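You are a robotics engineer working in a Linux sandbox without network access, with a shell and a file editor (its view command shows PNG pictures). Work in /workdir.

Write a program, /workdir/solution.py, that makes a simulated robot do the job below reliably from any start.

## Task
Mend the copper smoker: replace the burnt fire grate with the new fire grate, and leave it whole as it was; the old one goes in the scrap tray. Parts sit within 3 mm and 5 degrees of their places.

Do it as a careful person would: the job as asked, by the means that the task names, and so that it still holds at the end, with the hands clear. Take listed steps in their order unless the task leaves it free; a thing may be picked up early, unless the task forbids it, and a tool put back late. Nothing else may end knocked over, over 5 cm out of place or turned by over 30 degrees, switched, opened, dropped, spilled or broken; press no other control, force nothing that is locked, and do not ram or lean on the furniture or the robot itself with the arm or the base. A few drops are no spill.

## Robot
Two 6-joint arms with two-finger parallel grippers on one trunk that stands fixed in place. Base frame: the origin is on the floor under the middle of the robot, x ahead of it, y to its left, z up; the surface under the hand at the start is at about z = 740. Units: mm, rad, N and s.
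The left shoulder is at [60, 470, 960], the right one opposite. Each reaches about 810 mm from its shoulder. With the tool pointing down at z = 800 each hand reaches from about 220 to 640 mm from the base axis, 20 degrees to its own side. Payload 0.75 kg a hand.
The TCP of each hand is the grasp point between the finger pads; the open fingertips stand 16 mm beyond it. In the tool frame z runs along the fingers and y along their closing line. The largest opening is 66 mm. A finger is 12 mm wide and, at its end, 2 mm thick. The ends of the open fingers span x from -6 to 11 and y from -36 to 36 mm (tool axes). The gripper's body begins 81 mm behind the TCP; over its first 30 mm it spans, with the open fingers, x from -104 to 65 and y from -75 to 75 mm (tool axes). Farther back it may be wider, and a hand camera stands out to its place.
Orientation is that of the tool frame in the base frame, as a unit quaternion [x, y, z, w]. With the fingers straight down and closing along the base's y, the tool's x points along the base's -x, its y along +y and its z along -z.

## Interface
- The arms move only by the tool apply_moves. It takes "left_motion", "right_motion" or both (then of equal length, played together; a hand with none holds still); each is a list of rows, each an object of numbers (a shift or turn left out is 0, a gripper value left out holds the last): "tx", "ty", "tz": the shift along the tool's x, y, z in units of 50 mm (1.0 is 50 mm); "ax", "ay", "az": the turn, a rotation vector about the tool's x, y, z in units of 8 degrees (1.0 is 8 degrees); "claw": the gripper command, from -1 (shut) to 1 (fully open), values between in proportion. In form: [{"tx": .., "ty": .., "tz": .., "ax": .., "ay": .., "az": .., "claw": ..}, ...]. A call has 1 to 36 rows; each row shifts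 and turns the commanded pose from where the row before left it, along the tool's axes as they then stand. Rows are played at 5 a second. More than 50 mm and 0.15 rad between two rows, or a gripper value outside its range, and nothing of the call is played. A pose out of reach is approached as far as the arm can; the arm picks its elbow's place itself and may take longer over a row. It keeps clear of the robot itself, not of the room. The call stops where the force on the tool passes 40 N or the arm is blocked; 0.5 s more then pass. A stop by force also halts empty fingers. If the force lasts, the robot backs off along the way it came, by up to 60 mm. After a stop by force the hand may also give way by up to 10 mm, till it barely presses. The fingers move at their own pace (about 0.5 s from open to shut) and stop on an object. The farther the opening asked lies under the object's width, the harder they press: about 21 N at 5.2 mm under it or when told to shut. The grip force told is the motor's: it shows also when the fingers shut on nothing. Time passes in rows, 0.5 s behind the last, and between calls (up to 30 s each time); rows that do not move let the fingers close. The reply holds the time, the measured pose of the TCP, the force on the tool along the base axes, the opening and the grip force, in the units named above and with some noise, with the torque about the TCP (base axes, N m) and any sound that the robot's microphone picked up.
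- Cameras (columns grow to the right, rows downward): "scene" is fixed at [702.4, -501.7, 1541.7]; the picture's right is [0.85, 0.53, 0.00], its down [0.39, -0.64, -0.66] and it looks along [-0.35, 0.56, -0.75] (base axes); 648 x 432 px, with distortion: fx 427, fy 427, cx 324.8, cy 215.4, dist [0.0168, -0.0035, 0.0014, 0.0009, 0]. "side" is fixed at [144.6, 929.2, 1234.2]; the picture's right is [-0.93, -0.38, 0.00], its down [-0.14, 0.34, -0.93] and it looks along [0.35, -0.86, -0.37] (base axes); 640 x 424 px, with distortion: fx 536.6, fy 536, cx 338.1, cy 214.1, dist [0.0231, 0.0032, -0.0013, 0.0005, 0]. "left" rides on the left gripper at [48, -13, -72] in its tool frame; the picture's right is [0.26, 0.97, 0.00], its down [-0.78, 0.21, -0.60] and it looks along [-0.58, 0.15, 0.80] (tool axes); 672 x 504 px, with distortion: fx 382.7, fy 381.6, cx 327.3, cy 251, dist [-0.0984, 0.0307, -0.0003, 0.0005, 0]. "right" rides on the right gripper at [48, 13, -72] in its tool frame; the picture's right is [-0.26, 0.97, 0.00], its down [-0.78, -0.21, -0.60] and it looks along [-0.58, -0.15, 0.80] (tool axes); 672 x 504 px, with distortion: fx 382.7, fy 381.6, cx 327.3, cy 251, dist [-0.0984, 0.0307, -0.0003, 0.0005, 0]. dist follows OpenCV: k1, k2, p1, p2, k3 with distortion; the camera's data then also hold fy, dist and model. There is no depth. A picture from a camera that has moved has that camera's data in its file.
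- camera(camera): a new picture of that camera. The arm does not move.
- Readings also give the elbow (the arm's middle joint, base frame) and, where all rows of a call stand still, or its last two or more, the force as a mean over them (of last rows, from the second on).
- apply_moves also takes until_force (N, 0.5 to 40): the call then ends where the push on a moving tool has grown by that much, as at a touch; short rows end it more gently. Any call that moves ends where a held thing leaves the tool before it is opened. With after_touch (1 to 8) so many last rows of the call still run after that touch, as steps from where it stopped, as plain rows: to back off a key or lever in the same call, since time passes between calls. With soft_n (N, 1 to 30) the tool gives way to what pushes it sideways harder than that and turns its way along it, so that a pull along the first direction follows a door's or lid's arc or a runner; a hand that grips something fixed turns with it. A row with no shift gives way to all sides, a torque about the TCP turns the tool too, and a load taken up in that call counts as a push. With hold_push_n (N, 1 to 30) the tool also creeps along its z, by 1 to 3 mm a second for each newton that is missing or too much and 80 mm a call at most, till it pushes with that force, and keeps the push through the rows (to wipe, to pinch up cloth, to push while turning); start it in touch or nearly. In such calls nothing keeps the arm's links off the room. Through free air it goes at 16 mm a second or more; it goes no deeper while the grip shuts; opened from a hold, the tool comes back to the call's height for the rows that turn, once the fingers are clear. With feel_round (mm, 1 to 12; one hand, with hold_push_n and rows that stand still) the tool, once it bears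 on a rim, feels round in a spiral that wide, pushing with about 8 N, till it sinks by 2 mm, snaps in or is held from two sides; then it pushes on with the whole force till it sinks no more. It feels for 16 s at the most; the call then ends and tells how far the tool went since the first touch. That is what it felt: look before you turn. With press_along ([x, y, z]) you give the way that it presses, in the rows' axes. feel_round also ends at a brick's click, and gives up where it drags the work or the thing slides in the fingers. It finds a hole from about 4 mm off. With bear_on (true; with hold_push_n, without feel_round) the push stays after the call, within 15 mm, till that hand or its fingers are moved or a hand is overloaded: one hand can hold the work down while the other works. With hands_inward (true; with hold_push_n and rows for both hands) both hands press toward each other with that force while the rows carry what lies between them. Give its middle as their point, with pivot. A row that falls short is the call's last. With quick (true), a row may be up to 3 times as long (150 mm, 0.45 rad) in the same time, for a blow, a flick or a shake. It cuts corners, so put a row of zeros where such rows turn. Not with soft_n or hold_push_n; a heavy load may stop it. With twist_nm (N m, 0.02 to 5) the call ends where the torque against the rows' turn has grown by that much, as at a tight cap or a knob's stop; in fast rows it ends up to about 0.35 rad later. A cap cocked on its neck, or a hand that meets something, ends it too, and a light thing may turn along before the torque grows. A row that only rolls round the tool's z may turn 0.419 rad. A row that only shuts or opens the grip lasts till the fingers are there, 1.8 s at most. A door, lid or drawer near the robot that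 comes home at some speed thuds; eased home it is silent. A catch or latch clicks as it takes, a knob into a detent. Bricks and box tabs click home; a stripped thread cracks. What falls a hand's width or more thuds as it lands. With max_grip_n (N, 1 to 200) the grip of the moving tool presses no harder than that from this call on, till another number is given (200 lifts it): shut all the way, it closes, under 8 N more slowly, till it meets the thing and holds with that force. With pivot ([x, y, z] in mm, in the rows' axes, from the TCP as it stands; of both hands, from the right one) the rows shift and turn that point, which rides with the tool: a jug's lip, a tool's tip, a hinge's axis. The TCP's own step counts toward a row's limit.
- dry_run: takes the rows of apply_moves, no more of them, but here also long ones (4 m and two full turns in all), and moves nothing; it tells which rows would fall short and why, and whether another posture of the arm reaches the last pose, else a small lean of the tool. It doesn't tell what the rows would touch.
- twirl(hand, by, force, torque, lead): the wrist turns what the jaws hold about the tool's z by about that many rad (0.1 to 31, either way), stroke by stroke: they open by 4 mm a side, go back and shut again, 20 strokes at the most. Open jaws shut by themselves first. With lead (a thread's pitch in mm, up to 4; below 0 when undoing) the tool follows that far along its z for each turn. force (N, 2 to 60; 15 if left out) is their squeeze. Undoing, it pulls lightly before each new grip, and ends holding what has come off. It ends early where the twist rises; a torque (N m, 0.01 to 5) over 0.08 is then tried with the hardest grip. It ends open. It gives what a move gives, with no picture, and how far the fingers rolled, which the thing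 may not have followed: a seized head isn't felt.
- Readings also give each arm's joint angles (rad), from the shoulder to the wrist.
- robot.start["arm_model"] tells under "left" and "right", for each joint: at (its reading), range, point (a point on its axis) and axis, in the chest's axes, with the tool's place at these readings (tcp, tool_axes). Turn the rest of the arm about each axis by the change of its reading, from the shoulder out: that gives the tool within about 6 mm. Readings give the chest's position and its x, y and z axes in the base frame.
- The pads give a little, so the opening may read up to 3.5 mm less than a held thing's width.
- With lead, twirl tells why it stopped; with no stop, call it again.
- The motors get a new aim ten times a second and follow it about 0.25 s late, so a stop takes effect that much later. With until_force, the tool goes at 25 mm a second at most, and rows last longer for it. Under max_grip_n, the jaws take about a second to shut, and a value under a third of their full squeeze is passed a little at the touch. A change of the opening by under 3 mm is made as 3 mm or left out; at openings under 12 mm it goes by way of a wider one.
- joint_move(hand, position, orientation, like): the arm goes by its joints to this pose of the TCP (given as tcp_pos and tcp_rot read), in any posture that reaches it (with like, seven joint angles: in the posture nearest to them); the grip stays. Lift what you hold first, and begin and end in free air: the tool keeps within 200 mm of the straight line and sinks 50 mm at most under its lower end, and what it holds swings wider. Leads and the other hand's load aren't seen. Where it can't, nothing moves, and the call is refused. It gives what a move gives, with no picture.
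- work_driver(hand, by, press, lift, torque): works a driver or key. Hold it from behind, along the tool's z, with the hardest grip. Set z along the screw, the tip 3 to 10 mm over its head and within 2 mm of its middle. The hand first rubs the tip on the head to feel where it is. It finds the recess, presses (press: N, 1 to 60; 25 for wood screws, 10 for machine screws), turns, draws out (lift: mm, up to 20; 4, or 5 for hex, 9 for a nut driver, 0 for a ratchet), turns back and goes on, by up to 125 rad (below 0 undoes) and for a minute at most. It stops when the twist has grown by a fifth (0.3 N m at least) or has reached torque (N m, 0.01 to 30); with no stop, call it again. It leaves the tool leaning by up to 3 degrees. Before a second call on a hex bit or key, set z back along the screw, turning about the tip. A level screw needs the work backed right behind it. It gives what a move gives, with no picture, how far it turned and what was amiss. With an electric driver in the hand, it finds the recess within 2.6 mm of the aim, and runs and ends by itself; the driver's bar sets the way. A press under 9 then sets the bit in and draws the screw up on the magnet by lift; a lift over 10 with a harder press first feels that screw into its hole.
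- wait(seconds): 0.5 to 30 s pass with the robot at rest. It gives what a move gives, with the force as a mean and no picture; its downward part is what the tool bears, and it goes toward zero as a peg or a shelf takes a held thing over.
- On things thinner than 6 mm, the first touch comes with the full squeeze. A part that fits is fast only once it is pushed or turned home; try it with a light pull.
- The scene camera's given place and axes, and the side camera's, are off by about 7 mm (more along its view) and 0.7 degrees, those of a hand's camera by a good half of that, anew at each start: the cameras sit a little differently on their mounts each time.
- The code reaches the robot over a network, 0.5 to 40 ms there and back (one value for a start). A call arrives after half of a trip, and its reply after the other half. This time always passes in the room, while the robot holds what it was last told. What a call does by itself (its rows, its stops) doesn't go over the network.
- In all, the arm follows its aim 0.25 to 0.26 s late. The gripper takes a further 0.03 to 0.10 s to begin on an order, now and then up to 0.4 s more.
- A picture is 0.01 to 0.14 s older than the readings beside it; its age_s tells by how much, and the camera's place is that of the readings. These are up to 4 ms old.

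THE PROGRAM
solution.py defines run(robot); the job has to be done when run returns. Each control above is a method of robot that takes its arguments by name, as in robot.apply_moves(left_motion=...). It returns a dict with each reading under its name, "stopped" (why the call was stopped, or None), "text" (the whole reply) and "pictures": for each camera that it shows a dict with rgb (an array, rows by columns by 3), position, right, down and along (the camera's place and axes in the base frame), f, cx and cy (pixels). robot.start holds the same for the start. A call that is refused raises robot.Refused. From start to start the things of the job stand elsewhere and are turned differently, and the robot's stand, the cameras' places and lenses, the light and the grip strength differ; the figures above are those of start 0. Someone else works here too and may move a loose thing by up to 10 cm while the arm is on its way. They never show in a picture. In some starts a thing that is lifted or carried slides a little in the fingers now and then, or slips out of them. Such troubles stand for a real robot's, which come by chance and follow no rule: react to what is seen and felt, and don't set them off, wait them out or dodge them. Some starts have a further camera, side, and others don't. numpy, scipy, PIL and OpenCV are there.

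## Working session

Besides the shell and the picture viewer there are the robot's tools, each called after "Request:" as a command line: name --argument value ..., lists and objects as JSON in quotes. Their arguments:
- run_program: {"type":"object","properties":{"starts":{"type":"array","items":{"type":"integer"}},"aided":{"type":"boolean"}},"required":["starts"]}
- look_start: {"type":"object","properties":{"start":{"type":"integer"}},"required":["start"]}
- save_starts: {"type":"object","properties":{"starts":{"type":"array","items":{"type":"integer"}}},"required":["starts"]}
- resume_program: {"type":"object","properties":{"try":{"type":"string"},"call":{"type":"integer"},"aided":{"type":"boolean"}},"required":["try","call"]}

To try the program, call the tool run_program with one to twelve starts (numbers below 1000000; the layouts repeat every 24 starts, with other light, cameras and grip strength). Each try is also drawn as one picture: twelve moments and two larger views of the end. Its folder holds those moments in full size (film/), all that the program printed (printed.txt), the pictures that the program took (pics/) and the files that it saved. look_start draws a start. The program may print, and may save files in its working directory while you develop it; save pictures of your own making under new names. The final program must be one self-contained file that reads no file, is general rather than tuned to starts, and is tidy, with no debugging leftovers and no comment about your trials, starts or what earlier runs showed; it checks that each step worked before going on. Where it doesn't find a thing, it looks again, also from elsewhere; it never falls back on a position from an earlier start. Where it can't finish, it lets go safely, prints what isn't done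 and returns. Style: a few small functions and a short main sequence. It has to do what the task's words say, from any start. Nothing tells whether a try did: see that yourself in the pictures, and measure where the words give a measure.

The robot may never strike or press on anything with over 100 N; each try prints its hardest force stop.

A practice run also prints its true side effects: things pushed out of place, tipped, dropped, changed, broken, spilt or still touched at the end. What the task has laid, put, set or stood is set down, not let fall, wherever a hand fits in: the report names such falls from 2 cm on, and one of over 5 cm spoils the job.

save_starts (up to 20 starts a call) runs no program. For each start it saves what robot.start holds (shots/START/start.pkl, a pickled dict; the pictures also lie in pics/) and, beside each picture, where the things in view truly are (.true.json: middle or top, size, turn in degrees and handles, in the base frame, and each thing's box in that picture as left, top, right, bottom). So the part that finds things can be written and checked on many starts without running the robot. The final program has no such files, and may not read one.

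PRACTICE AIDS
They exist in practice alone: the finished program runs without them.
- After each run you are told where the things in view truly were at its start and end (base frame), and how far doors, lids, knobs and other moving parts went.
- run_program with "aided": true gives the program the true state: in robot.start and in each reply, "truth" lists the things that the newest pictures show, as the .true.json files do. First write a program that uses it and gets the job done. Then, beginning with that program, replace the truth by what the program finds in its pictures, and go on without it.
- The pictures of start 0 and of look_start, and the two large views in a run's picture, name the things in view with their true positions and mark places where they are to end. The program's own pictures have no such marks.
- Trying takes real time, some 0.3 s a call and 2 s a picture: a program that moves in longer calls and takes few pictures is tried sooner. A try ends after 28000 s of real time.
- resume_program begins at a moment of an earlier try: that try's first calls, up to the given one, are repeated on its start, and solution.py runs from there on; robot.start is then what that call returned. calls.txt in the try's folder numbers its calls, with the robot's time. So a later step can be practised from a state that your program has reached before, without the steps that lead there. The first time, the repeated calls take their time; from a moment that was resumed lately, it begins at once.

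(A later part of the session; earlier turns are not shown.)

```bash
cd /workdir; cat dev/g_plan.py dev/d_arm.py
```

```text
from itertools import product, takewhile
from f_table import *


# ---------------------------------------------------------------- planning

MARGIN = 15
HOVER = 34
LEANS = np.radians([0, 6, 12, 18, 24, 30, 36, 42, 48, 54, 60])
STEEP = 4
BELLOWS = (120, 135)
LOW, HIGH = 45, 165
STAND = (130, 0, -120)


def hand_hull(arm):
    """Points on the gripper's body, its camera and the roots of its fingers, in the tool's axes."""
    fingers = np.array([(15, 48, -14), (-18, 38, -34), (25, 78, -52), (-26, 78, -52)])
    camera = [54, -13 * arm.sign, -80] + 24 * unit(grid([0, 1], [-1, 0, 1], [0, 1]))
    return np.vstack([grid(np.linspace(-104, 65, 6), np.linspace(-75, 75, 6), [-81]), camera, fingers, fingers * [1, -1, 1]])


def grasp(arm, thing, lean):
    """The thing's pose in the tool's axes when it is gripped with this lean."""
    tool = frame(UP * thing.grip.height, hand_axes(0, lean)) @ frame(-PAD - [0, thing.grip.aside * arm.sign, 0])
    return np.linalg.inv(tool)


def hand_for(hold, place, heading, height=None):
    """The tool's pose that has a thing, held so, upright at this place or at this height over it."""
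    return frame([*place[:2], place[2] if height is None else height], turn(UP * heading)) @ np.linalg.inv(hold)


class Bench:
    """What is known of the table and of what stands on it."""

    def __init__(self, arms, views, landmarks):
        self.arms, self.things = arms, make_things()
        self.body, self.old, self.new, *self.layers = self.things
        self.bare, (self.tray, red) = bare_table(views), find_tray(redness(views))
        top, anywhere = self.layers[-1], frame([460, 50, TABLE])
        self.new.pose, new_share = self.new.search(views[::2], anywhere, (260, 400))
        top.pose, top_share = top.search(views[::2], shifted(anywhere, UP * top.seat), (260, 400))
        for thing in (self.body, self.old, *self.layers):
            thing.pose, thing.site = frame([*top.place[:2], TABLE + thing.seat]), "smoker"
        self.new.site, self.shaken, self.latched = "table", False, True
        marks = landmarks[landmarks[:, 2] > TABLE + 15]
        marks = marks[(np.linalg.norm(marks[:, None] - marks, axis=2) < 30).sum(1) > 3]
        self.marks = marks[(level(marks, top.place) > 135) & (level(marks, self.new.place) > 55) & (level(marks, self.tray[:3, 3]) > 125)]
        self.complete = min(new_share, top_share, red) > 0.5

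    def near(self, thing):
        """The other things that may hide it."""
        return [t for t in self.things if t is not thing and level(t.place, thing.place) < 280]

    def stack(self):
        return [t for t in self.things if self.in_smoker(t.place) and t not in [arm.load for arm in self.arms]]

    def ground(self, thing):
        """What the thing is in or over, and the height at which it rests there."""
        if self.in_smoker(thing.place):
            return "smoker", TABLE + thing.seat
        return ("tray", TABLE + 4) if (np.abs(carry(np.linalg.inv(self.tray), thing.place)[:2]) < [75, 45]).all() else ("table", TABLE)

    def site_of(self, thing):
        """Says where a thing stands properly: in the smoker, in the tray or on the table; else it is askew."""
        site, floor = self.ground(thing)
        centred = site != "smoker" or level(thing.place, self.body.place) < 3.2
        if site == "smoker" and thing is self.layers[-1] and not self.latched:
            return "askew"
        return site if centred and abs(thing.place[2] - floor) < 3 and thing.pose[2, 2] > np.cos(0.06) else "askew"

    def next_step(self):
        """The thing to be moved next and its target; None when the job is done."""
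        wanted = [self.new, *self.layers] if self.old.site == "tray" else []
        good = list(takewhile(lambda thing: thing.site == "smoker", wanted))
        if wanted and good == wanted:
            return None
        due = wanted[len(good)] if wanted else self.old
        wrong = [thing for thing in self.stack()[1:] if thing not in good]
        if wrong and wrong != [due]:
            return wrong[-1], "table"
        return due, "smoker" if wanted else "tray"

    def posts(self, but=None):
        """All obstacles as upright cylinders (x, y, radius, top), except a carried thing."""
        posts = [(*self.body.place[:2], BELLOWS[0], TABLE + BELLOWS[1]), (*self.tray[:2, 3], 115, TABLE + 35)]
        for thing in self.things:
            if thing is not but:
                slack = 0 if thing.pose[2, 2] > 0.99 else thing.radius
                posts += [(*p[:2], r, p[2] + slack) for r, p in zip(thing.outline[:, 0], carry(thing.pose, thing.outline[:, 1:] * UP))]
        return np.vstack([posts, np.c_[self.marks[:, :2], np.full(len(self.marks), 12), self.marks[:, 2] + 15]])

    def in_smoker(self, place):
        return level(place, self.body.place) < 30

    def heading(self, arm, thing, place, hold, lift=LOW):
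        """A heading with which the arm can grip the thing at this place and lift its foot that high; None if there is none."""
        posts = self.posts(thing)
        posts = posts[level(posts, place) > 45]
        lift = thing.gates[0] + MARGIN if self.in_smoker(place) else lift
        for heading in arm.bearing(place) + np.radians([0, 25, -25, 50, -50]):
            pose = hand_for(hold, place, heading)
            if clearance(arm, carry(pose, hand_hull(arm)), posts) > 10 and all(
                    arm.reaches(shifted(pose, UP * up)) for up in (-10, TABLE + lift - place[2])):
                return heading
        return None

    def lean(self, arm, thing, source, lift, goal=None):
        """The least lean that serves the arm at both places; None if there is none."""
        ends = [(source, lift)] if goal is None else [(goal, HIGH), (source, lift)]
        leans = LEANS[:STEEP] if lift == HIGH or any(self.in_smoker(place) for place, _ in ends) else LEANS
        return next((lean for lean in leans if all(self.heading(arm, thing, p, grasp(arm, thing, lean), up) is not None for p, up in ends)), None)

    def spots(self, thing, arms):
        """Bare places where the thing can stand, the handiest for these arms first."""
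        cells, room = CELLS[::5, ::5].reshape(-1, 2), self.bare[::5, ::5].ravel()
        posts = self.posts(thing)
        gaps = level(cells[:, None], posts) - posts[:, 2]
        room = np.minimum(room, gaps[:, 0 if self.shaken else 2:].min(1)) - thing.radius
        ease = np.minimum(np.minimum(room, gaps[:, 0] + 15 - thing.radius), 55)
        away = np.array([level(cells, arm.chain.shoulder) for arm in arms])
        cost = 0.3 * level(cells, thing.place) + 1.6 * np.maximum(away, 330).max(0) - 3 * ease
        fit = np.flatnonzero((room > 15) & (away.min(0) > 250) & (away.max(0) < 650))
        return [np.r_[cells[k], TABLE] for k in fit[np.argsort(cost[fit])]]

    def goals(self, thing, target):
        if target == "smoker":
            return [self.body.place + UP * thing.seat]
        return [carry(self.tray, [along, 0, 0]) for along in (0, -25, 25)] if target == "tray" else []

    def plan(self, thing, target):
        """Which arm carries the thing next, with what lean, and where to: the target, or a spot on the way."""
        goals = self.goals(thing, target)
        arms = sorted(self.arms, key=lambda arm: level(arm.chain.shoulder, thing.place))
        for lift in (HIGH, LOW):
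            able = [arm for arm in arms if self.lean(arm, thing, thing.place, lift) is not None]
            for arm, goal in product(able, goals):
                lean = self.lean(arm, thing, thing.place, lift, goal)
                if lean is not None and lean < LEANS[STEEP]:
                    return arm, lean, goal
            for arm in able:
                second = min(self.arms, key=lambda a: level(a.chain.shoulder, goals[0])) if goals else arm
                for spot in self.spots(thing, (arm, second))[:150]:
                    lean = self.lean(arm, thing, thing.place, lift, spot)
                    if lean is not None and (not goals or self.lean(second, thing, spot, HIGH, goals[0]) is not None):
                        return arm, lean, spot
        raise Trouble(f"no arm can carry the {thing.name} to the {target}")


def clearance(arm, points, posts):
    """How far these points keep from the posts and from the robot's own stand."""
    stand = (points - arm.chain.shoulder - STAND)[:, ::2].max(1)
    return min(np.maximum(level(points[:, None], posts) - posts[:, 2], points[:, 2:] - posts[:, 3]).min(), stand.min())


def room_for(bench, arm, *poses):
    """The least clearance of the hand and its load on straight lines through these poses."""
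    if arm.load:
        angle = np.arange(12) * np.pi / 6
        ends = carry(arm.hold, np.c_[np.cos(angle), np.sin(angle), 0 * angle] * arm.load.radius)
    else:
        ends = grid([4], [-36, -12, 12, 36], [16])
    points, posts = np.vstack([hand_hull(arm), ends]), bench.posts(arm.load)
    line = [between(a, b, s) for a, b in zip(poses, poses[1:]) for s in np.linspace(0, 1, int(np.linalg.norm(gap(a, b)[:3]) / 15) + 3)]
    return min(min(clearance(arm, p, posts), p[:, 2].min() - TABLE) for p in (carry(pose, points) for pose in line or poses))


def drawn_in(arm, pose):
    """The pose, drawn toward the shoulder as far as is needed to reach it."""
    inward = unit((arm.chain.shoulder - pose[:3, 3]) * [1, 1, 0])
    return next((p for p in (shifted(pose, inward * d) for d in (*range(0, 300, 15), -30, -60)) if arm.reaches(p)), None)


def freed(bench, arm, pose):
    """The nearest pose, higher or closer, that is in reach and clear of everything."""
    for up in range(0, 300, 15):
        near = drawn_in(arm, shifted(pose, UP * up))
        if near is not None and room_for(bench, arm, near) > MARGIN:
            return near
    raise Trouble(f"the {arm.side} hand has no room near {pose[:3, 3].round()}")


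def travel(bench, arm, goal, **options):
    """Goes up, over and down to the goal, as low as the obstacles allow."""
    start = arm.pose
    first, last = (min(MARGIN, room_for(bench, arm, pose) - 1) for pose in (start, goal))
    if level(start[:3, 3], goal[:3, 3]) < 130 and room_for(bench, arm, start, goal) > max(min(first, last), 3):
        return arm.go(goal, **options)
    for slack, height in product((0, 8), np.arange(max(start[2, 3], goal[2, 3]), 1160, 15)):
        up, over = (drawn_in(arm, shifted(pose, UP * (height - pose[2, 3]))) for pose in (start, goal))
        if up is not None and over is not None and all(room_for(bench, arm, a, b) > need - slack for a, b, need in
                                                       ((up, over, MARGIN), (start, up, first), (over, goal, last))):
            return arm.go(up, over, goal, **options)
    raise Trouble(f"the {arm.side} arm has no way to {goal[:3, 3].round()}")
from c_cal import *


# ---------------------------------------------------------------- arms

LOG = []  #dbg
STRETCHED = 0.42
WRIST = (0, 0, -200)
STIFFNESS = np.array([50, 130, 200, 10, 40, 10]) * 1000.0


class Trouble(Exception):
    """A step that did not work."""


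def between(a, b, share):
    return nudged(a, gap(b, a) * share)


class Friction:
    """How far each joint trails its aim when it runs either way; learnt as the arm moves."""

    def __init__(self):
        self.state = np.radians([[0, 0.22], [-1.0, 0.9], [-0.22, 0.4], [0, 0.18], [0, 0.35], [0, 0.25]])
        self.cover = np.array([np.diag(np.square([w, w]) * 0.2) for w in self.state[:, 1]])

    @property
    def band(self):
        return self.state[:, 0] + np.array([[-1], [1]]) * self.state[:, 1]

    def learn(self, lag, way, travel):
        for j, (_, width) in enumerate(self.state):
            self.cover[j] += np.diag([0.06, 0.02]) * width ** 2 * (0.1 + travel)
            if way[j]:
                row = np.array([1, way[j]])
                gain = self.cover[j] @ row / (row @ self.cover[j] @ row + 0.0015 ** 2)
                self.state[j] += gain * np.clip(lag[j] - row @ self.state[j], -0.01, 0.01)
                self.cover[j] -= np.outer(gain, row @ self.cover[j])
        self.state[:, 1] = np.maximum(self.state[:, 1], 0.001)


class Arm:
    """One arm, moved in true coordinates. It tracks the joint angles last commanded, `aim`.

    `load` is the thing that it carries, and `hold` that thing's pose in the tool's axes."""
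    load, hold, heard = None, None, ""

    def __init__(self, robot, side):
        self.robot, self.side, self.sign = robot, side, 1 if side == "left" else -1
        start = robot.start
        self.chain = Chain(start["arm_model"][side], frame(start["chest position"], np.transpose(start["chest axes"])))
        self.note(start)
        self.mount = np.linalg.inv(self.reading) @ camera_pose(start["pictures"][side])
        self.build, self.friction = Build(self.chain, self.mount), Friction()
        self.anchor()

    def note(self, reply):
        self.reply = reply
        q = np.array(reply[self.side + "_joint angles"])[JOINTS]
        self.reading = frame(reply[self.side + "_tcp_pos"], self.chain.forward(q)[0][:3, :3])
        exact = self.chain.inverse(self.reading, q)
        self.q = q if exact is None else exact
        self.width = reply[self.side + "_gripper_width"]
        self.force = np.array(reply[self.side + "_ft_force"])
        self.heard += str(reply.get("heard") or "")
        if self.load:
            self.load.pose = self.pose @ self.hold
            if self.width < 0.3 * self.load.grip.width or "left the tool" in str(reply["stopped"]):
                lost, self.load = self.load, None
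                self.aim = self.q
                raise Trouble(f"the {lost.name} slipped out of the fingers")

    @property
    def pose(self):
        return self.build.tool(self.q)

    def anchor(self):
        """Commands a known pose, so that rows can be counted from it. Needs free air."""
        self.aim = self.q + self.friction.state[:, 0]
        pose = self.chain.forward(self.aim)[0]
        self.note(self.robot.joint_move(hand=self.side, position=pose[:3, 3].tolist(), like=np.insert(self.aim, 2, 0).tolist(),
                                        orientation=Rotation.from_matrix(pose[:3, :3]).as_quat().tolist()))

    def joints_for(self, pose, near=None, bend=STRETCHED):
        """The readings at which the tool truly has this pose; None if it is out of reach."""
        if np.linalg.norm(carry(pose, WRIST) - self.chain.shoulder) > 620:
            return None
        q = self.q if near is None else near
        true = self.chain.inverse(shifted(pose, -UP * self.build.error[14]), q)
        if true is None:
            return None
        q = true - self.build.offsets(true, self.build.error)
        inside = (q > self.chain.range[:, 0] + 0.06).all() and (q < self.chain.range[:, 1] - 0.06).all()
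        return q if inside and q[2] > bend and q[4] > 0.15 else None

    def reaches(self, pose):
        return self.joints_for(pose, np.array([-self.sign * self.bearing(pose[:3, 3]), 0.4, 1.4, 0, 1.2, 0])) is not None

    def play(self, aims, claw=None, rest=1, **options):
        """Sends joint aims as rows."""
        aims = list(aims) + [aims[-1]] * rest
        q0 = self.q  #dbg
        for first in range(0, len(aims), 36):
            poses = [self.chain.forward(q)[0] for q in [self.aim] + aims[first:first + 36]]
            steps = [np.linalg.inv(a) @ b for a, b in zip(poses, poses[1:])]
            rows = [dict(zip(("tx", "ty", "tz", "ax", "ay", "az"),
                             np.r_[s[:3, 3] / 50, np.degrees(turn_of(s[:3, :3])) / 8].round(6).tolist())) for s in steps]
            if claw is not None:
                rows[0]["claw"] = float(claw)
            self.note(self.robot.apply_moves(**{self.side + "_motion": rows}, **options))
            if self.reply["stopped"]:
                self.aim = self.q
                raise Trouble(f"the {self.side} arm was {self.reply['stopped'].split(';')[0]}")
            self.aim = aims[first:first + 36][-1]
        LOG.append((self.side, q0, np.array(aims), self.q, self.force, self.width, self.friction.band, self.reply[self.side + '_ft_torque']))  #dbg

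    def route(self, poses, step):
        """Joint aims along straight lines through the poses, led by what friction holds back, and each joint's last way."""
        aims, q, lag, here, band = [], self.q, self.aim - self.q, self.pose, self.friction.band
        run = np.zeros(6)
        for pose in poses:
            way = gap(pose, here)
            count = int(max(np.linalg.norm(way[:3]) / step, np.linalg.norm(way[3:]) / 0.08) * 1.3) + 1
            even = np.arange(1, count + 1) / count
            for share in even - 0.3 * np.sin(2 * np.pi * even) / (2 * np.pi):
                ahead = self.joints_for(between(here, pose, share), q, min(0.3, self.q[2] - 0.05))
                if ahead is None:
                    raise Trouble(f"the {self.side} arm cannot reach {pose[:3, 3].round()}")
                lag = np.clip(lag + 10 * (ahead - q), *band)
                run = np.where(run * (ahead - q) > 0, run, 0) + ahead - q
                aims.append(ahead + lag)
                q = ahead
            here = pose
        return aims, np.sign(run) * (np.abs(run) > 0.008)

    def go(self, *poses, step=25, free=True, **options):
        before = self.q
        aims, way = self.route(poses, step)
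        self.play(aims, **options)
        if free:
            self.friction.learn(self.aim - self.q, way, np.abs(self.q - before)[1:3].sum())

    def settle(self, pose, point=(0, 0, 0), within=0.8, tries=8):
        """Creeps till a point that rides with the tool is where this pose puts it."""
        goal = self.joints_for(pose)
        for _ in range(tries):
            miss = carry(pose, point) - carry(self.pose, point)
            if np.linalg.norm(miss * [1, 1, 0.5]) < within:
                break
            short, lag, band = goal - self.q, self.aim - self.q, self.friction.band
            edge = np.where(short > 0, np.maximum(band[1] - 0.001, lag), np.minimum(band[0] + 0.001, lag))
            self.play([np.where(np.abs(short) > 0.001, goal + edge, self.aim)])
        return np.linalg.norm((carry(pose, point) - carry(self.pose, point))[:2])

    def bear(self, pose, force):
        """Pulls up or presses down at this pose, by aiming as far past it as the soft joints give under that force."""
        q = self.joints_for(pose, bend=0.3)
        if q is None:
            raise Trouble(f"the {self.side} arm cannot reach {pose[:3, 3].round()}")
        give = self.chain.forward(q)[1][2] * force / STIFFNESS
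        self.play([q + np.where(give > 0, *self.friction.band[::-1]) + give], rest=2)

    def grip(self, width, **options):
        self.play([self.aim], claw=np.clip(width / 33 - 1, -1, 1), rest=3, **options)

    def look(self):
        picture = self.robot.camera(camera=self.side)["pictures"][self.side]
        return self.view_of(picture, self.q, self.width)

    def view_of(self, picture, near, width):
        q = self.chain.inverse(camera_pose(picture) @ np.linalg.inv(self.mount), near)
        q = near if q is None else q
        view = View(picture, self.build.camera(q))
        view.build, view.q, view.tool = self.build, q, self.build.tool(q)
        finger_shadow(view, view.tool, width)
        return view

    def bearing(self, point):
        x, y = np.asarray(point)[:2] - self.chain.shoulder[:2]
        return np.arctan2(y, x)

    def around(self, reach, bearing, height, heading=0, lean=0, roll=0):
        """A pose given from the shoulder, in mm and degrees; bearing and heading count toward the other arm."""
        bearing, heading, lean, roll = np.radians([-self.sign * bearing, -self.sign * (bearing + heading), lean, self.sign * roll])
        place = self.chain.shoulder[:2] + reach * np.array([np.cos(bearing), np.sin(bearing)])
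        return frame([*place, height], hand_axes(heading, lean) @ turn([roll, 0, 0]))

    def retire(self):
        self.go(self.around(300, 12, 1090))


SURVEY = [(290, -8, 1075, -15, -22, 0), (370, 4, 1060, 15, -2, 8), (330, 22, 1070, -35, -16, 0), (370, 30, 1050, 45, -14, 14),
          (320, 50, 1080, -30, -22, -10), (420, 55, 1045, -50, -6, 12), (400, 62, 1040, 5, -20, -14), (470, 45, 1060, 30, 0, 0),
          (440, 35, 1050, -25, -8, 0), (300, 40, 1045, 15, -4, 10), (390, 22, 1090, 75, -8, -12), (310, 45, 1130, -5, -18, 0)]


def survey(arms):
    """Looks over the table with both hands and learns from the pictures how the arms truly are."""
    views = []
    for arm, other in (arms, arms[::-1]):
        other.retire()
        shots = []
        for place in SURVEY:
            arm.go(arm.around(*place), step=30, rest=2)
            shots.append((arm.robot.camera(camera=arm.side)["pictures"][arm.side], arm.q, arm.reading))
        mounts = np.array([np.linalg.inv(reading) @ camera_pose(picture) for picture, _, reading in shots]).mean(0)
        arm.mount = frame(mounts[:3, 3], mounts[:3, :3])
        arm.build.seat, share = camera_seat([picture for picture, _, _ in shots], arm.mount)
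        views += [arm.view_of(picture, q, arm.width) for picture, q, _ in shots]
    return views, calibrate(views, [arm.build for arm in arms])
```

```bash
cd /workdir; cat dev/a_kin.py dev/e_part.py dev/f_table.py
```

```text
import cv2
import numpy as np
from scipy.spatial.transform import Rotation

TABLE = 740.0
UP = np.array([0.0, 0.0, 1.0])
JOINTS = [0, 1, 3, 4, 5, 6]


# ---------------------------------------------------------------- geometry

def turn(vector):
    return Rotation.from_rotvec(vector).as_matrix()


def turn_of(matrix):
    return Rotation.from_matrix(matrix).as_rotvec()


def unit(v):
    return v / (np.linalg.norm(v, axis=-1, keepdims=True) + 1e-12)


def level(a, b):
    """The level distance between points."""
    return np.linalg.norm(np.asarray(a)[..., :2] - np.asarray(b)[..., :2], axis=-1)


def frame(position, axes=np.eye(3)):
    """A 4x4 pose; the axes are made exactly orthonormal."""
    u, _, v = np.linalg.svd(np.asarray(axes, float))
    pose = np.eye(4)
    pose[:3, :3], pose[:3, 3] = u @ v, position
    return pose


def carry(pose, points):
    return np.asarray(points, float) @ pose[:3, :3].T + pose[:3, 3]


def shifted(pose, shift):
    return frame(pose[:3, 3] + shift, pose[:3, :3])


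def nudged(pose, step):
    """The pose shifted by step[:3] and turned about its own origin by step[3:], in base axes."""
    return frame(pose[:3, 3] + step[:3], turn(step[3:]) @ pose[:3, :3])


def gap(a, b):
    """The step that takes pose b to pose a."""
    return np.r_[a[:3, 3] - b[:3, 3], turn_of(a[:3, :3] @ b[:3, :3].T)]


def hand_axes(heading, lean=0.0):
    """Tool axes: fingers down, leaning toward the heading, and closing level across it."""
    return turn(UP * heading) @ turn([0, -lean, 0]) @ np.diag([-1.0, 1.0, -1.0])


class Chain:
    """The nominal kinematics of one arm."""

    def __init__(self, model, chest):
        self.at = np.array(model["at"])[JOINTS]
        self.range = np.array(model["range"])[JOINTS]
        self.points = carry(chest, np.array(model["point"])[JOINTS])
        self.axes = unit(np.array(model["axis"])[JOINTS]) @ chest[:3, :3].T
        self.tool = chest @ frame(model["tcp"], np.transpose(model["tool_axes"]))
        self.shoulder = self.points[1]

    def forward(self, q):
        """The tool's pose and its Jacobian at these joint angles."""
        pose, points, axes = np.eye(4), [], []
        for point, axis, spin in zip(self.points, self.axes, turn(self.axes * (q - self.at)[:, None])):
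            points.append(carry(pose, point))
            axes.append(pose[:3, :3] @ axis)
            link = np.eye(4)
            link[:3, :3], link[:3, 3] = spin, point - spin @ point
            pose = pose @ link
        pose = pose @ self.tool
        return pose, np.c_[np.cross(axes, pose[:3, 3] - np.array(points)), axes].T

    def inverse(self, pose, q):
        """The joint angles near q that give this pose, or None."""
        for _ in range(40):
            now, jacobian = self.forward(q)
            miss = gap(pose, now)
            if np.abs(miss[:3]).max() < 0.01 and np.abs(miss[3:]).max() < 1e-4:
                return q
            step = np.linalg.lstsq(jacobian, miss, rcond=None)[0]
            q = q + step * min(1, 0.4 / np.abs(step).max())
        return None
from collections import namedtuple
from itertools import product
from d_arm import *


# ---------------------------------------------------------------- round parts

PAD = np.array([4.0, 0.0, 8.0])
Grip = namedtuple("Grip", "height aside opening width squeeze")


class Thing:
    """Something round about its own z, which starts at its foot.

    `outline` runs round its wall as (radius, height); `rings` are the circles that show as edges.
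    With `copper`, the picture is redder outside a ring, or inside if its radius is negative.
    `seat` is its foot's height over the smoker's; on the way there it meets something at each of its `gates`."""

    def __init__(self, name, outline, rings, seat=0, gates=(), grip=None, copper=False):
        self.name, self.outline, self.rings = name, np.array(outline, float), np.array(rings, float)
        self.seat, self.gates, self.grip, self.copper = seat, gates, grip, copper
        self.radius, self.height = self.outline.max(0)
        self.pose, self.site = None, None

    @property
    def place(self):
        return self.pose[:3, 3]

    def hides(self, points, eye):
        """Which of these points its wall hides from the eye; all in its own axes."""
        (r0, z0), (r1, z1) = self.outline[:-1].T, self.outline[1:].T
        z1 = np.where(z1 == z0, z0 - 0.05, z1)
        slope, ray = (r1 - r0) / (z1 - z0), eye - points
        wall, rise = r0 + slope * (points[:, 2:] - z0), slope * ray[:, 2:]
        a = (ray[:, :2] ** 2).sum(1, keepdims=True) - rise ** 2
        b = (ray[:, :2] * points[:, :2]).sum(1, keepdims=True) - rise * wall
        spare = b * b - a * ((points[:, :2] ** 2).sum(1, keepdims=True) - wall ** 2)
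        t = (np.array([-1, 1])[:, None, None] * np.sqrt(np.abs(spare)) - b) / (a + 1e-12)
        along = (points[:, 2:] + t * ray[:, 2:] - z0) / (z1 - z0)
        far = t * np.linalg.norm(ray, axis=1, keepdims=True) > 1.0
        return ((spare > 0) & far & (t < 1) & (along >= 0) & (along <= 1)).any((0, 2))

    def edges(self, pose, eye, others=(), pitch=3.0):
        """Points and tangents, in its own axes, of the rings and side lines that the eye sees when it has this pose."""
        own = carry(np.linalg.inv(pose), eye)
        points, tangents, clear = [], [], []
        for r, z in self.rings:
            angle = np.linspace(0, 2 * np.pi, int((abs(r) * 3 + 50) / pitch), endpoint=False)
            out = np.c_[np.cos(angle), np.sin(angle), 0 * angle]
            points.append(out * r + UP * z), tangents.append(np.cross(UP, out)), clear.append(0 * out)
        for (r0, z0), (r1, z1) in zip(self.outline, self.outline[1:]):
            cosine = (r0 + (own[2] - z0) * (r1 - r0) / max(z1 - z0, 1e-6)) / np.hypot(*own[:2])
            if z1 - z0 > 8 and abs(cosine) < 1 and not self.copper:
                for angle in np.arctan2(own[1], own[0]) + np.arccos(cosine) * np.array([-1, 1]):
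                    out = np.array([np.cos(angle), np.sin(angle), 0])
                    line = np.linspace(out * r0 + UP * z0, out * r1 + UP * z1, int((z1 - z0) / pitch / 1.5) + 3)[1:-1]
                    points.append(line), tangents.append(0 * line + unit(out * (r1 - r0) + UP * (z1 - z0))), clear.append(0 * line + out * 0.3)
        points, tangents = np.vstack(points), np.vstack(tangents)
        hidden = self.hides(points + np.vstack(clear), own)
        for other in others:
            riding = level(other.place, self.place) < 30
            into = np.linalg.inv(shifted(other.pose, (pose[:3, 3] - self.place) * [1, 1, 0] * riding))
            hidden |= other.hides(carry(into @ pose, points), carry(into, eye))
        return points[~hidden], tangents[~hidden]

    def fit(self, views, start, spread, others=(), pivot=0):
        """The pose near `start` that matches the pictures best, and the share of its edges that they show."""
        def pose_of(state):
            return start @ tipped(state[:3], np.r_[state[3:], 0], pivot)

        state, share = fit_edges(views, lambda v, s: (*self.edges(pose_of(s), v.eye, others), pose_of), np.zeros(5), spread, (4, 3, 2), self.copper)
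        return pose_of(state), share

    def likeness(self, views, pose, shifts, step, others=()):
        """How well the pictures show it at each of these shifts from the pose, which lie `step` apart."""
        shown, seen = np.zeros(len(shifts)), np.zeros(len(shifts))
        tiles = np.unique(np.round(shifts / 70), axis=0, return_inverse=True)[1].ravel()
        probes = carry(pose, self.rings[:, 1:] * UP) + grid([-40, 0, 40], [-40, 0, 40], [0])[:, None]
        for view, tile in product(views, range(tiles.max() + 1)):
            k = tiles == tile
            middle = shifts[k].mean(0)
            if sample(view.free, view.pixels(probes + middle)).any():
                points, tangents = self.edges(shifted(pose, middle), view.eye, others, 3 + step)
                if len(points):
                    points = carry(pose, points)
                    scale = view.focal[0] / np.linalg.norm(points + middle - view.eye, axis=1).mean()
                    blur = 1.5 ** np.clip(np.round(np.log(0.45 * step * scale) / np.log(1.5)), 0, 4)
                    evidence, free = view.evidence(points + shifts[k, None], tangents @ pose[:3, :3].T, blur, self.copper)
                    shown[k] += evidence.sum(1)
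                    seen[k] += free.sum(1)
        return shown / (seen + 0.25 * seen.max() + 1)

    def search_near(self, views, pose, reach, others=()):
        """Looks for it within a few millimetres of this pose. Returns the best pose and its share."""
        near = grid(np.arange(-reach, reach + 0.1), np.arange(-reach, reach + 0.1), [0])
        starts = [np.zeros(3), *peaks(near, self.likeness(views, pose, near, 1, others), 1.5, 3)]
        spread = [2, 2, 0.2 if self.copper else 1, 0.003, 0.003]
        found = best(self.fit(views, shifted(pose, start), spread, others) for start in starts)
        ray = unit(carry(found[0], UP * self.height) - views[-1].eye)
        return best([found] + [self.fit(views, shifted(found[0], ray * d), spread, others) for d in (-2, 2) if not self.copper])

    def search(self, views, pose, reach, others=()):
        """The same, within a wide `reach` (x, y) of this pose, wherever nothing else stands."""
        shifts = grid(np.arange(-reach[0], reach[0] + 1, 4), np.arange(-reach[1], reach[1] + 1, 4), [0])
        for other in others:
            if level(other.place, self.place) > 30:
                shifts = shifts[level(shifts + pose[:3, 3], other.place) > 45]
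        starts = peaks(shifts, self.likeness(views, pose, shifts, 4, others), 12, 5)
        return best(self.search_near(views, shifted(pose, start), 6, others) for start in starts)

    def search_in_hand(self, view, pose, others=()):
        """Its pose between the fingers, where it may have slid or swung from this one, and the share of its edges shown."""
        shifts = grid(np.arange(-9, 9.1, 1.5), [0], np.arange(-12, 6.1, 1.5)) @ pose[:3, :3].T
        swings = [pose @ tipped(0, [0, pitch, 0], self.grip.height) for pitch in np.arange(-0.16, 0.161, 0.02)]
        scores = np.array([self.likeness([view], swing, shifts, 1.5, others) for swing in swings])
        swing, shift = np.unravel_index(scores.argmax(), scores.shape)
        stayed, slid = (self.fit([view], start, [1.5, 1, 1.5, 0.015, 0.015], others, self.grip.height)
                        for start in (pose, shifted(swings[swing], shifts[shift])))
        return slid if slid[1] > stayed[1] + 0.03 else stayed


def peaks(shifts, scores, apart, count):
    """The best few shifts that lie well apart."""
    shifts, found = shifts[np.argsort(-scores)], []
    while len(shifts) and len(found) < count:
        found.append(shifts[0])
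        shifts = shifts[level(shifts, shifts[0]) > apart]
    return found


def best(fits):
    return max(fits, key=lambda fit: fit[1])


def tipped(shift, tilt, pivot):
    """A shift, and a tilt about the point of z at this height."""
    return frame(shift + UP * pivot - turn(tilt) @ UP * pivot, turn(tilt))


def make_things():
    """The smoker's body, the burnt grate, the new one, and what stands on a grate from the inside out."""
    grate = ([(39.1, 17.5), (39.1, 19.5), (2.9, 19.5), (2.9, 120), (6.8, 124), (6.8, 135.6), (3.9, 140), (0, 140)],
             [(39.1, 19.5), (6.8, 124), (6.8, 135.6), (3.9, 140)], 4, (120, 102.5), Grip(130, 0, 32, 12.5, 200))
    return [
        Thing("smoker's body", [(51, 0), (51, 4), (42.2, 4), (42.2, 93), (51, 93), (51, 95.7), (42.2, 95.7), (42.2, 103), (45.9, 103),
                                (45.9, 107.5), (42.2, 107.5), (42.2, 120), (40.3, 120), (40.3, 4), (0, 4)],
              [(40.3, 120), (-45.9, 107.5)], copper=True),
        Thing("burnt grate", *grate),
        Thing("new grate", *grate),
        Thing("liner", [(37.8, 0), (37.8, 108), (36.85, 112), (35.25, 112), (35.25, 0)],
              [(37.8, 0), (36.85, 112), (35.25, 112), (35.25, 0)], 24, (144, 120), Grip(106, 36.5, 20, 2, 15)),
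        Thing("fuel cartridge", [(27.8, 0), (27.8, 130), (9.7, 130), (9.7, 0)],
              [(27.8, 0)] + [(r, 130) for r in (27.8, 25.4, 23.7, 13.5, 11.8, 9.7)], 24, (144,), Grip(123, 0, 66, 53, 10)),
        Thing("spark screen", [(31.9, 0), (31.9, 12), (6.9, 12), (6.9, 25.6), (5, 28), (0, 28)],
              [(31.9, 0), (31.9, 12), (6.9, 12), (6.9, 25.6), (5, 28)], 144, (154,), Grip(23, 0, 32, 12.5, 200)),
        Thing("funnel top", [(45.3, 0), (45.3, 50), (12.5, 89.6), (12.5, 114), (10.3, 114), (10.3, 89.6)],
              [(45.3, 0), (45.3, 50), (12.5, 89.6), (12.5, 114), (10.3, 114)], 108, (172, 120), Grip(102, 0, 46, 23.8, 200))]
from e_part import *


# ---------------------------------------------------------------- the table

CELL = 4
CELLS = np.stack(np.meshgrid(np.arange(100, 860, CELL), np.arange(-700, 800, CELL), indexing="ij"), -1)


def from_above(view, height):
    """The picture laid on the level plane at this height, and which of its cells it shows."""
    points = np.concatenate([CELLS, np.full(CELLS.shape[:2] + (1,), height)], -1)
    pixels, rays = view.pixels(points), unit(points - view.eye)
    seen = (sample(view.free, pixels) > 0.99) & (rays @ view.pose[:3, 2] > 0.6) & (rays[..., 2] < -0.45)
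    return sample(cv2.GaussianBlur(view.rgb, (0, 0), 1.5), pixels), seen


def bare_table(views):
    """For each cell, how far it is to the nearest one that is not bare table."""
    votes, count = np.zeros(CELLS.shape[:2]), np.zeros(CELLS.shape[:2])
    for view in views:
        colour, seen = from_above(view, TABLE)
        shade = np.log(cv2.medianBlur(colour, 5) + 5.0)
        usual = shade[seen & (shade[..., 1] >= np.median(shade[seen][:, 1]))]
        shade -= np.median(usual, axis=0)
        votes += seen & (np.ptp(shade, axis=2) < 0.1) & (np.abs(shade[..., 1]) < 0.3)
        count += seen
    return cv2.distanceTransform(np.uint8(votes > 0.3 * count), cv2.DIST_L2, 5) * CELL


def redness(views):
    """For each cell: 1 where the pictures show the tray's red, -1 where they show something else."""
    votes, count = np.zeros(CELLS.shape[:2], np.float32), np.zeros(CELLS.shape[:2], np.float32)
    for view in views:
        colour, seen = from_above(view, TABLE + 25)
        red, green, blue = np.moveaxis(colour.astype(float), -1, 0)
        votes += seen * np.where((red > 1.25 * green + 3) & (green - blue < 0.2 * (red - green)), 1, -1)
        count += seen
    return votes / np.maximum(count, 1)


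def tray_share(votes, tray):
    """How red the cells are that a tray with this pose covers."""
    return votes[(np.abs((CELLS - tray[:2, 3]) @ tray[:2, :2]) < [95, 65]).all(-1)].mean()


def find_tray(votes):
    """The pose of the middle of the tray's floor, and how red the cells are that it covers."""
    square = np.stack(np.meshgrid(*[np.arange(-30, 31) * CELL] * 2, indexing="ij"), -1)
    best = (-np.inf,)
    for angle in np.radians(np.arange(0, 180, 5)):
        inside = np.float32((np.abs(square @ turn(UP * angle)[:2, :2]) < [95, 65]).all(-1))
        score = cv2.GaussianBlur(cv2.filter2D(votes, -1, inside / inside.sum()), (0, 0), 1)
        best = max(best, (score.max(), angle, *CELLS.reshape(-1, 2)[score.argmax()]))
    return frame([*best[2:], TABLE + 4], turn(UP * best[1])), best[0]
```

```bash
cd /workdir; cat dev/b_see.py dev/c_cal.py; cat sumrun.py dev/ed.py dev/mock.py; ls runs
```

```text
from functools import lru_cache
from a_kin import *


# ---------------------------------------------------------------- pictures

def camera_pose(picture):
    return frame(picture["position"], np.transpose([picture["right"], picture["down"], picture["along"]]))


def sample(image, pixels):
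    """The image's values at these pixels; zero outside it."""
    flat = np.zeros((-(-pixels[..., 0].size // 1024) * 1024, 2), np.float32)
    flat[:pixels[..., 0].size] = pixels.reshape(-1, 2)
    values = cv2.remap(image, flat.reshape(-1, 1024, 2), None, cv2.INTER_LINEAR)
    return values.reshape((len(flat),) + image.shape[2:])[:pixels[..., 0].size].reshape(pixels.shape[:-1] + image.shape[2:])


class View:
    """A picture with its lens and the pose of its camera."""

    def __init__(self, picture, pose):
        self.rgb, self.pose = picture["rgb"], pose
        self.focal = np.array([picture["f"], picture.get("fy", picture["f"])])
        self.middle = np.array([picture["cx"], picture["cy"]])
        self.dist = np.array(picture.get("dist", np.zeros(5)), float)
        self.free = np.ones(self.rgb.shape[:2], np.float32)

    @property
    def eye(self):
        return self.pose[:3, 3]

    def flat(self, pixels):
        """Pixels as undistorted directions (x, y, 1) in the camera's axes."""
        bent = (np.reshape(pixels, (-1, 1, 2)) - self.middle) / self.focal
        xy = cv2.undistortPointsIter(bent, np.eye(3), self.dist, None, None, (3, 20, 1e-8))
        return np.c_[xy[:, 0], np.ones(len(xy))]

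    def pixels(self, points):
        local = (points - self.eye) @ self.pose[:3, :3]
        x, y = np.moveaxis(np.clip(local[..., :2] / np.maximum(local[..., 2:], 1e-3), -2, 2), -1, 0)
        k1, k2, p1, p2, k3 = self.dist
        r = x * x + y * y
        gain = 1 + r * (k1 + r * (k2 + r * k3))
        bent = [x * gain + 2 * p1 * x * y + p2 * (r + 2 * x * x), y * gain + 2 * p2 * x * y + p1 * (r + 2 * y * y)]
        return np.stack(bent, -1) * self.focal + self.middle

    def outline(self, points, tangents):
        """Pixels of points on an edge, and the directions across the edge there."""
        pixels = self.pixels(points)
        return pixels, unit(self.pixels(points + 0.1 * tangents) - pixels)[..., ::-1] * [-1, 1]

    @lru_cache(maxsize=14)
    def slopes(self, blur):
        """The gradients of the blurred picture's logarithm, in thousandths."""
        soft = cv2.GaussianBlur(np.log(np.float32(self.rgb) + 10), (0, 0), blur)
        return [np.int16(cv2.Sobel(soft, -1, *d, scale=blur * 300).round()) for d in ((1, 0), (0, 1))]

    def contrast(self, pixels, across, blur, copper):
        """How steeply the colour changes at these pixels in these directions; with `copper`, how steeply it turns redder."""
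        gx, gy = (sample(g, pixels) for g in self.slopes(blur))
        slope = (gx * across[..., :1] + gy * across[..., 1:]) / 1000
        return np.maximum(slope[..., 0] - slope[..., 2], 0) if copper else np.linalg.norm(slope, axis=-1)

    def evidence(self, points, tangents, blur, copper=False):
        """From 0 to 1: how well the picture shows an edge at each of these points."""
        pixels, across = self.outline(points, tangents)
        sharp = self.contrast(pixels, across, blur, copper) - 1.5 * self.contrast(pixels, across[..., ::-1] * [-1, 1], blur, copper)
        free = sample(self.free, pixels)
        return np.clip(sharp / 0.15, 0, 1) * free, free

    def edges(self, points, tangents, reach, copper):
        """For each point: the pixel of the best edge within reach, the direction across it and a weight."""
        pixels, across = self.outline(points, tangents)
        steps = np.arange(-reach, reach + 0.1, 0.5)
        line = pixels[:, None] + steps[:, None] * across[:, None]
        power = self.contrast(line, across[:, None], 1.0, copper)
        peak = (power[:, 1:-1] >= power[:, :-2]) & (power[:, 1:-1] > power[:, 2:])
        merit = np.sqrt(power[:, 1:-1]) * peak * np.exp(-(steps[1:-1] / reach) ** 2)
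        n, k = np.arange(len(pixels)), merit.argmax(1) + 1
        before, top, after = power[n, k - 1], power[n, k], power[n, k + 1]
        shift = steps[k] + np.clip(0.25 * (before - after) / (before - 2 * top + after - 1e-9), -0.25, 0.25)
        aligned = top > 1.5 * self.contrast(line[n, k], across[:, ::-1] * [-1, 1], 1.0, copper)
        weight = np.clip(top / 0.08 - 0.4, 0, 1) * peak[n, k - 1] * aligned * (sample(self.free, line).min(1) > 0.9)
        return pixels + shift[:, None] * across, across, weight


def fit_edges(views, edges_of, state, spread, reaches, copper=False):
    """Bends `state` till the edges that edges_of(view, state) predicts lie on those of the pictures.

    edges_of gives points and tangents in the thing's own axes, and a function from a state to the thing's pose.
    Returns the state and the share of the visible edge points that were met."""
    start, state = np.array(state, float), np.array(state, float)
    for reach in reaches:
        misses, slopes, weights, visible, due = [], [], [], 0, 30
        for view in views:
            points, tangents, pose_of = edges_of(view, state)
            if not len(points):
                continue
            pose = pose_of(state)
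            found, across, weight = view.edges(carry(pose, points), tangents @ pose[:3, :3].T, reach, copper)
            here = view.pixels(carry(pose, points))
            visible, due = visible + (sample(view.free, here) > 0.9).sum(), max(due, 0.5 * len(points))
            misses.append(((found - here) * across).sum(1))
            slopes.append(np.transpose([((view.pixels(carry(pose_of(state + d), points)) - here) * across).sum(1) / d.sum()
                                        for d in np.diag(np.multiply(spread, 1e-3))]))
            weights.append(weight)
        if not misses:
            return state, 0.0
        miss, slope, weight = np.concatenate(misses), np.vstack(slopes), np.concatenate(weights)
        step = np.zeros_like(state)
        for scale in (reach, reach / 2, reach / 3, reach / 4):
            trust = weight / (1 + ((miss - slope @ step) / scale) ** 2) ** 2 * 0.5
            step = np.linalg.solve(slope.T @ (slope * trust[:, None]) + np.diag(np.power(spread, -2.0)),
                                   slope.T @ (miss * trust) + (start - state) / np.square(spread))
        state = state + step
    return state, (weight * (np.abs(miss - slope @ step) < 1.0)).sum() / max(visible, due)


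def grid(*axes):
    return np.stack(np.meshgrid(*axes, indexing="ij"), -1).reshape(-1, len(axes))


def finger_edges():
    """Points and tangents along the outline of the open fingers, in the tool's axes."""
    lines = [((0.7, 33, 16), (7.5, 33, 16), 12), ((-1.7, 33.2, 13.5), (-16.5, 37.2, -29), 24), ((9.7, 36.6, 13), (15.3, 47.7, -14), 24)]
    points = np.vstack([np.linspace(a, b, n) for a, b, n in lines])
    tangents = np.vstack([np.tile(unit(np.subtract(b, a)), (n, 1)) for a, b, n in lines])
    return np.vstack([points, points * [1, -1, 1]]), np.vstack([tangents, tangents * [1, -1, 1]])


def camera_seat(pictures, mount):
    """Where the hand's camera truly sits, from the open fingers in its pictures."""
    view = View({**pictures[0], "rgb": np.median([p["rgb"] for p in pictures], axis=0)}, mount)
    points, tangents = finger_edges()
    shifts = grid(np.arange(-12, 13, 1.5), np.arange(-12, 13, 1.5), np.arange(-14, 15, 2.0))
    shift = shifts[view.evidence(points + shifts[:, None], tangents, 3.0)[0].sum(1).argmax()]
    state, share = fit_edges([view], lambda v, s: (points, tangents, lambda s: nudged(np.eye(4), s)),
                                np.r_[shift, 0, 0, 0], [5, 5, 5, 0.003, 0.003, 0.003], (8, 5, 3, 2))
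    return np.linalg.inv(nudged(np.eye(4), state)) @ mount, share


def finger_shadow(view, tool, width):
    """Marks the part of a hand camera's picture that the fingers hide."""
    shape = np.array([(-2, -1, 17.5), (10.5, -1, 17.5), (10.5, 3.5, 17.5), (-2, 3.5, 17.5), (-26, 4, -52), (25, -1, -52),
                      (22, 22, -28), (-18, 22, -28), (25, 45, -52), (-26, 45, -52)])
    ends = np.vstack([np.linspace(a, b, 9) for a in shape for b in shape])
    for side in (-1, 1):
        pixels = view.pixels(carry(tool, (ends + [0, width / 2, 0]) * [1, side, 1]))
        cv2.fillConvexPoly(view.free, cv2.convexHull(np.int32(pixels)), 0)
from itertools import combinations
from scipy.sparse import coo_matrix
from scipy.sparse.csgraph import connected_components
from b_see import *


# ---------------------------------------------------------------- calibration


class Build:
    """How an arm truly is: joint offsets, sag under its weight and the camera's seat."""
    SPREAD = np.r_[np.radians([1, 1.5, 1.5, 3, 3, 3]), [0.3] * 3, np.radians([0.3] * 3), np.radians([1, 1]), 2]

    def __init__(self, chain, mount):
        self.chain, self.seat, self.error = chain, mount, np.zeros(len(self.SPREAD))

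    def offsets(self, q, error):
        jacobian = self.chain.forward(q)[1]
        levers = jacobian[2, 1:3] / 500
        return error[:6] + np.r_[0, error[12:14] * levers, 0, 0, 0]

    def tool(self, q, error=None):
        error = self.error if error is None else error
        return shifted(self.chain.forward(q + self.offsets(q, error))[0], UP * error[14])

    def mount(self, error=None):
        return nudged(np.eye(4), (self.error if error is None else error)[6:12]) @ self.seat

    def camera(self, q, error=None):
        return self.tool(q, error) @ self.mount(error)

    def camera_slopes(self, q):
        here = self.camera(q)
        return np.transpose([gap(self.camera(q, self.error + d), here) / d.sum()
                             for d in np.diag(self.SPREAD * 1e-3)])


def features(view):
    """SIFT features, as directions and codes; faint ones, as on the table, are brought out first."""
    grey = np.log(cv2.GaussianBlur(cv2.cvtColor(view.rgb, cv2.COLOR_RGB2GRAY).astype(np.float32), (0, 0), 0.7) + 10)
    detail = grey - cv2.GaussianBlur(grey, (0, 0), 12)
    image = np.uint8(np.clip(128 + 100 * detail / (cv2.GaussianBlur(detail ** 2, (0, 0), 14) + 4e-4) ** 0.35, 0, 255))
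    keys, codes = cv2.SIFT_create(2000, contrastThreshold=0.015, edgeThreshold=12).detectAndCompute(image, np.uint8(view.free))
    return view.flat(np.array([k.pt for k in keys]) - 0.25), np.sqrt(codes / codes.sum(1, keepdims=True))


def matches(a, b, slack):
    """Index pairs of the features that two views share, at most `slack` pixels from where the poses allow."""
    rays_a, rays_b = (np.float32(unit(v.spots @ v.pose[:3, :3].T)) for v in (a, b))
    likeness = a.codes @ b.codes.T * (np.abs(np.float32(unit(np.cross(rays_a, b.eye - a.eye))) @ rays_b.T) < slack / 380)
    best = likeness.argmax(1)
    second, first = np.sqrt(np.maximum(2 - 2 * np.partition(likeness, -2, axis=1)[:, -2:], 0)).T
    i = np.flatnonzero((first < np.minimum(0.75 * second, 0.42)) & (likeness.argmax(0)[best] == np.arange(len(best))))
    if slack > 5 and len(i) >= 10:
        keep = cv2.findEssentialMat(a.spots[i, :2], b.spots[best[i], :2], np.eye(3), cv2.USAC_FAST, 0.999, 0.002)[1]
        i = i[:0] if keep is None else i[keep[:, 0] > 0]
    return [(k, best[k]) for k in i] if len(i) >= 10 else []


def landmarks(views, own, cross):
    """Points seen in several views: their places, and for each sighting the view, point and direction.

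    `own` is the slack between views of one arm, `cross` that between the arms."""
    first = np.cumsum([0] + [len(v.spots) for v in views])
    links = np.array([(first[i] + m, first[j] + n) for (i, a), (j, b) in combinations(enumerate(views), 2)
                      if a.build is b.build or cross for m, n in matches(a, b, own if a.build is b.build else cross)])
    label = connected_components(coo_matrix((np.ones(len(links)), links.T), (first[-1],) * 2), directed=False)[1]
    seen_by = np.repeat(np.arange(len(views)), np.diff(first))
    spots = np.vstack([v.spots for v in views])
    poses = np.array([v.pose for v in views])
    rays = unit(np.einsum("nij,nj->ni", poses[seen_by, :3, :3], spots))
    places, sightings = [], []
    for track in np.flatnonzero(np.bincount(label) >= 3):
        k = np.flatnonzero(label == track)
        k = k[np.unique(seen_by[k], return_index=True)[1]]
        eyes = poses[seen_by[k], :3, 3]
        across = np.eye(3) - rays[k, :, None] * rays[k, None, :]
        if len(k) < 3 or np.linalg.eigvalsh(across.mean(0))[0] < 0.003:
            continue
        place = np.linalg.solve(across.sum(0), np.einsum("nij,nj->i", across, eyes))
        slack = own if len({views[n].build for n in seen_by[k]}) == 1 else cross
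        if place[2] > TABLE - 80 and np.linalg.norm(unit(place - eyes) - rays[k], axis=1).max() < slack / 380:
            sightings += [(seen_by[n], len(places), *spots[n, :2]) for n in k]
            places.append(place)
    sightings = np.array(sightings)
    return np.array(places), sightings[:, 0].astype(int), sightings[:, 1].astype(int), sightings[:, 2:]


def on_table(places):
    """Which landmarks lie in the widest level plane near the table's height."""
    near = np.abs(places[:, 2] - TABLE) < 20
    area = near / (np.linalg.norm(places[:, None] - places, axis=2) < 40).sum(1)
    a, b, c = places[np.random.default_rng(0).choice(len(places), (3, 3000), p=area / area.sum())]
    normals = unit(np.cross(b - a, c - a))
    inside = np.abs(normals @ places.T - (normals * a).sum(1)[:, None]) < 1.5
    return inside[np.argmax(inside @ area * (np.abs(normals[:, 2]) > 0.9995))] & near


def adjust(views, builds, own, cross):
    """Bundle adjustment of the arms' errors on the landmarks, which it returns."""
    places, by, of, seen = landmarks(views, own, cross)
    n, size = len(views), len(Build.SPREAD)
    play = np.zeros((n, 6))
    spread = np.r_[np.tile(Build.SPREAD, len(builds)), np.tile([0.4] * 3 + [0.001] * 3, n)]
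    flush = np.zeros(len(places), bool)
    for sweep in range(24):
        if sweep in (0, 3, 8):
            chain = np.zeros((6 * n, len(spread)))
            chain[:, size * len(builds):] = np.eye(6 * n)
            for i, view in enumerate(views):
                k = builds.index(view.build) * size
                chain[6 * i:6 * i + 6, k:k + size] = view.build.camera_slopes(view.q)
        if sweep in (12, 16, 20):
            flush = on_table(places)
        poses = np.array([nudged(v.build.camera(v.q), p) for v, p in zip(views, play)])
        reach, axes = places[of] - poses[by, :3, 3], poses[by, :3, :3]
        local = np.einsum("ni,nij->nj", reach, axes)
        miss = (local[:, :2] / local[:, 2:] - seen) * 380
        weight = 1 / np.sqrt(1 + (miss ** 2).sum(1) / max(0.4, min(max(own, cross) / 2, 15) * 0.75 ** sweep) ** 2) / 0.4
        slope = np.concatenate([np.tile(np.eye(2), (len(of), 1, 1)), -local[:, :2, None] / local[:, 2:, None]], 2)
        d_place = slope @ axes.transpose(0, 2, 1) * (380 * weight / local[:, 2])[:, None, None]
        d_pose = np.zeros((len(of), 2, n, 6))
        d_pose[np.arange(len(of)), :, by] = np.concatenate([-d_place, np.cross(d_place, reach[:, None])], 2)
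        d_pose, error = d_pose.reshape(len(of), 2, -1), miss * weight[:, None]
        alone, mixed, pull = np.tile(np.eye(3) * 1e-5, (len(places), 1, 1)), np.zeros((len(places), 3, 6 * n)), np.zeros_like(places)
        np.add.at(alone, of, d_place.transpose(0, 2, 1) @ d_place)
        np.add.at(mixed, of, d_place.transpose(0, 2, 1) @ d_pose)
        np.add.at(pull, of, np.einsum("nij,ni->nj", d_place, error))
        alone[flush, 2, 2] += 2
        pull[flush, 2] += 2 * (places[flush, 2] - TABLE)
        follow, drift = np.linalg.solve(alone, mixed), np.linalg.solve(alone, pull[..., None])[..., 0]
        d_pose, mixed = d_pose.reshape(-1, 6 * n), mixed.reshape(-1, 6 * n)
        stiffness = d_pose.T @ d_pose - mixed.T @ follow.reshape(-1, 6 * n)
        force = d_pose.T @ error.ravel() - mixed.T @ drift.ravel()
        state = np.r_[np.concatenate([b.error for b in builds]), play.ravel()]
        step = -np.linalg.solve(chain.T @ stiffness @ chain + np.diag(spread ** -2.0), chain.T @ force + state / spread ** 2)
        for k, build in enumerate(builds):
            build.error = build.error + step[k * size:(k + 1) * size]
        play += step[size * len(builds):].reshape(n, 6)
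        places -= drift + follow @ (chain @ step)
    for view, p in zip(views, play):
        view.pose = nudged(view.build.camera(view.q), p)
    return places


def calibrate(views, builds):
    """Learns the arms' errors from their views: each arm by itself, then both together. Returns the landmarks."""
    for view in views:
        view.spots, view.codes = features(view)
    for own, cross in ((60, 0), (2.5, 35), (2, 2.5)):
        places = adjust(views, builds, own, cross)
    return places
import sys,glob,re
for d in sorted(glob.glob(f'/workdir/runs/{sys.argv[1]}_start*')):
    L=open(d+'/log.txt').read().split('\n'); print('==',d[-12:],len(L))
    for i,l in enumerate(L):
        show=l.startswith(('MISHAP','FOUND','WIDE','PULL')) or (l.startswith('pull') and 'pop' in l) or (l.startswith('press') and 'snap' in l) or 'askew' in l
        m=re.search(r'd\((.*?)\) t\((.*?)\) (\S+)',l)
        if m:
            dd=[float(x) for x in m[1].split()]; t=[float(x) for x in m[2].split()]; sh=float(m[3]); lat=(dd[0]**2+dd[1]**2)**.5
            if l.startswith('hold') and (lat>4 or abs(dd[2])>2.5 or sh<0.45): show=True
            if l.startswith('rec') and (lat>4 or abs(dd[2])>2.8 or sh<0.5): show=True
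            if l.startswith('low') and (lat>3 or dd[2]>3.5): show=True
            if l.startswith('grip') and (lat>2.5 or abs(dd[2])>3): show=True
        if show: print('  ',i+1,re.sub(r' F\(.*?\)| pop| snap','',l)[:130])
def sub(path,pairs):
    s=open(path).read()
    for a,b in pairs:
        if isinstance(a,tuple):
            i=s.index(a[0]); j=s.index(a[1],i) if a[1] else len(s); s=s[:i]+b+s[j:]
        else:
            assert a in s,(path,a); s=s.replace(a,b)
    open(path,'w').write(s)
"""kinematic stand-in for the robot (no pictures)"""
import pickle
from d_arm import *
class Mock:
    class Refused(Exception): pass
    def __init__(s,n):
        s.start=pickle.load(open(f'/workdir/shots/{n}/start.pkl','rb')); s.r={k:v for k,v in s.start.items()}; s.r['stopped']=None; s.arms={}; s.n=0
def mock_arms(n):
    m=Mock(n)
    def play(self,aims,claw=None,rest=1,**k):
        self.aim=aims[-1]; self.q=self.aim-self.friction.state[:,0]; self.path=getattr(self,'path',[])+list(aims); return True
    Arm.play=play; Arm.anchor=lambda s:setattr(s,'aim',s.q); Friction.learn=lambda *a:None
    arms=Arm(m,'left'),Arm(m,'right')
    for a in arms: a.friction.state*=0
    return arms
003_start4
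004_start0
004_start4
005_start4
006_start4
007_start4
008_start4
009_start4
010_start4
011_start4
013_start0
013_start1
013_start10
013_start13
013_start15
013_start17
013_start18
013_start2
013_start22
013_start23
013_start5
013_start9
014_start1
015_start1
016_start24
016_start26
016_start27
016_start28
017_start28
018_start24
018_start26
018_start27
018_start28
018_start29
018_start30
019_start28
020_start28
021_start28
022_start28
023_start28
024_start24
024_start27
024_start28
024_start29
024_start30
024_start31
```

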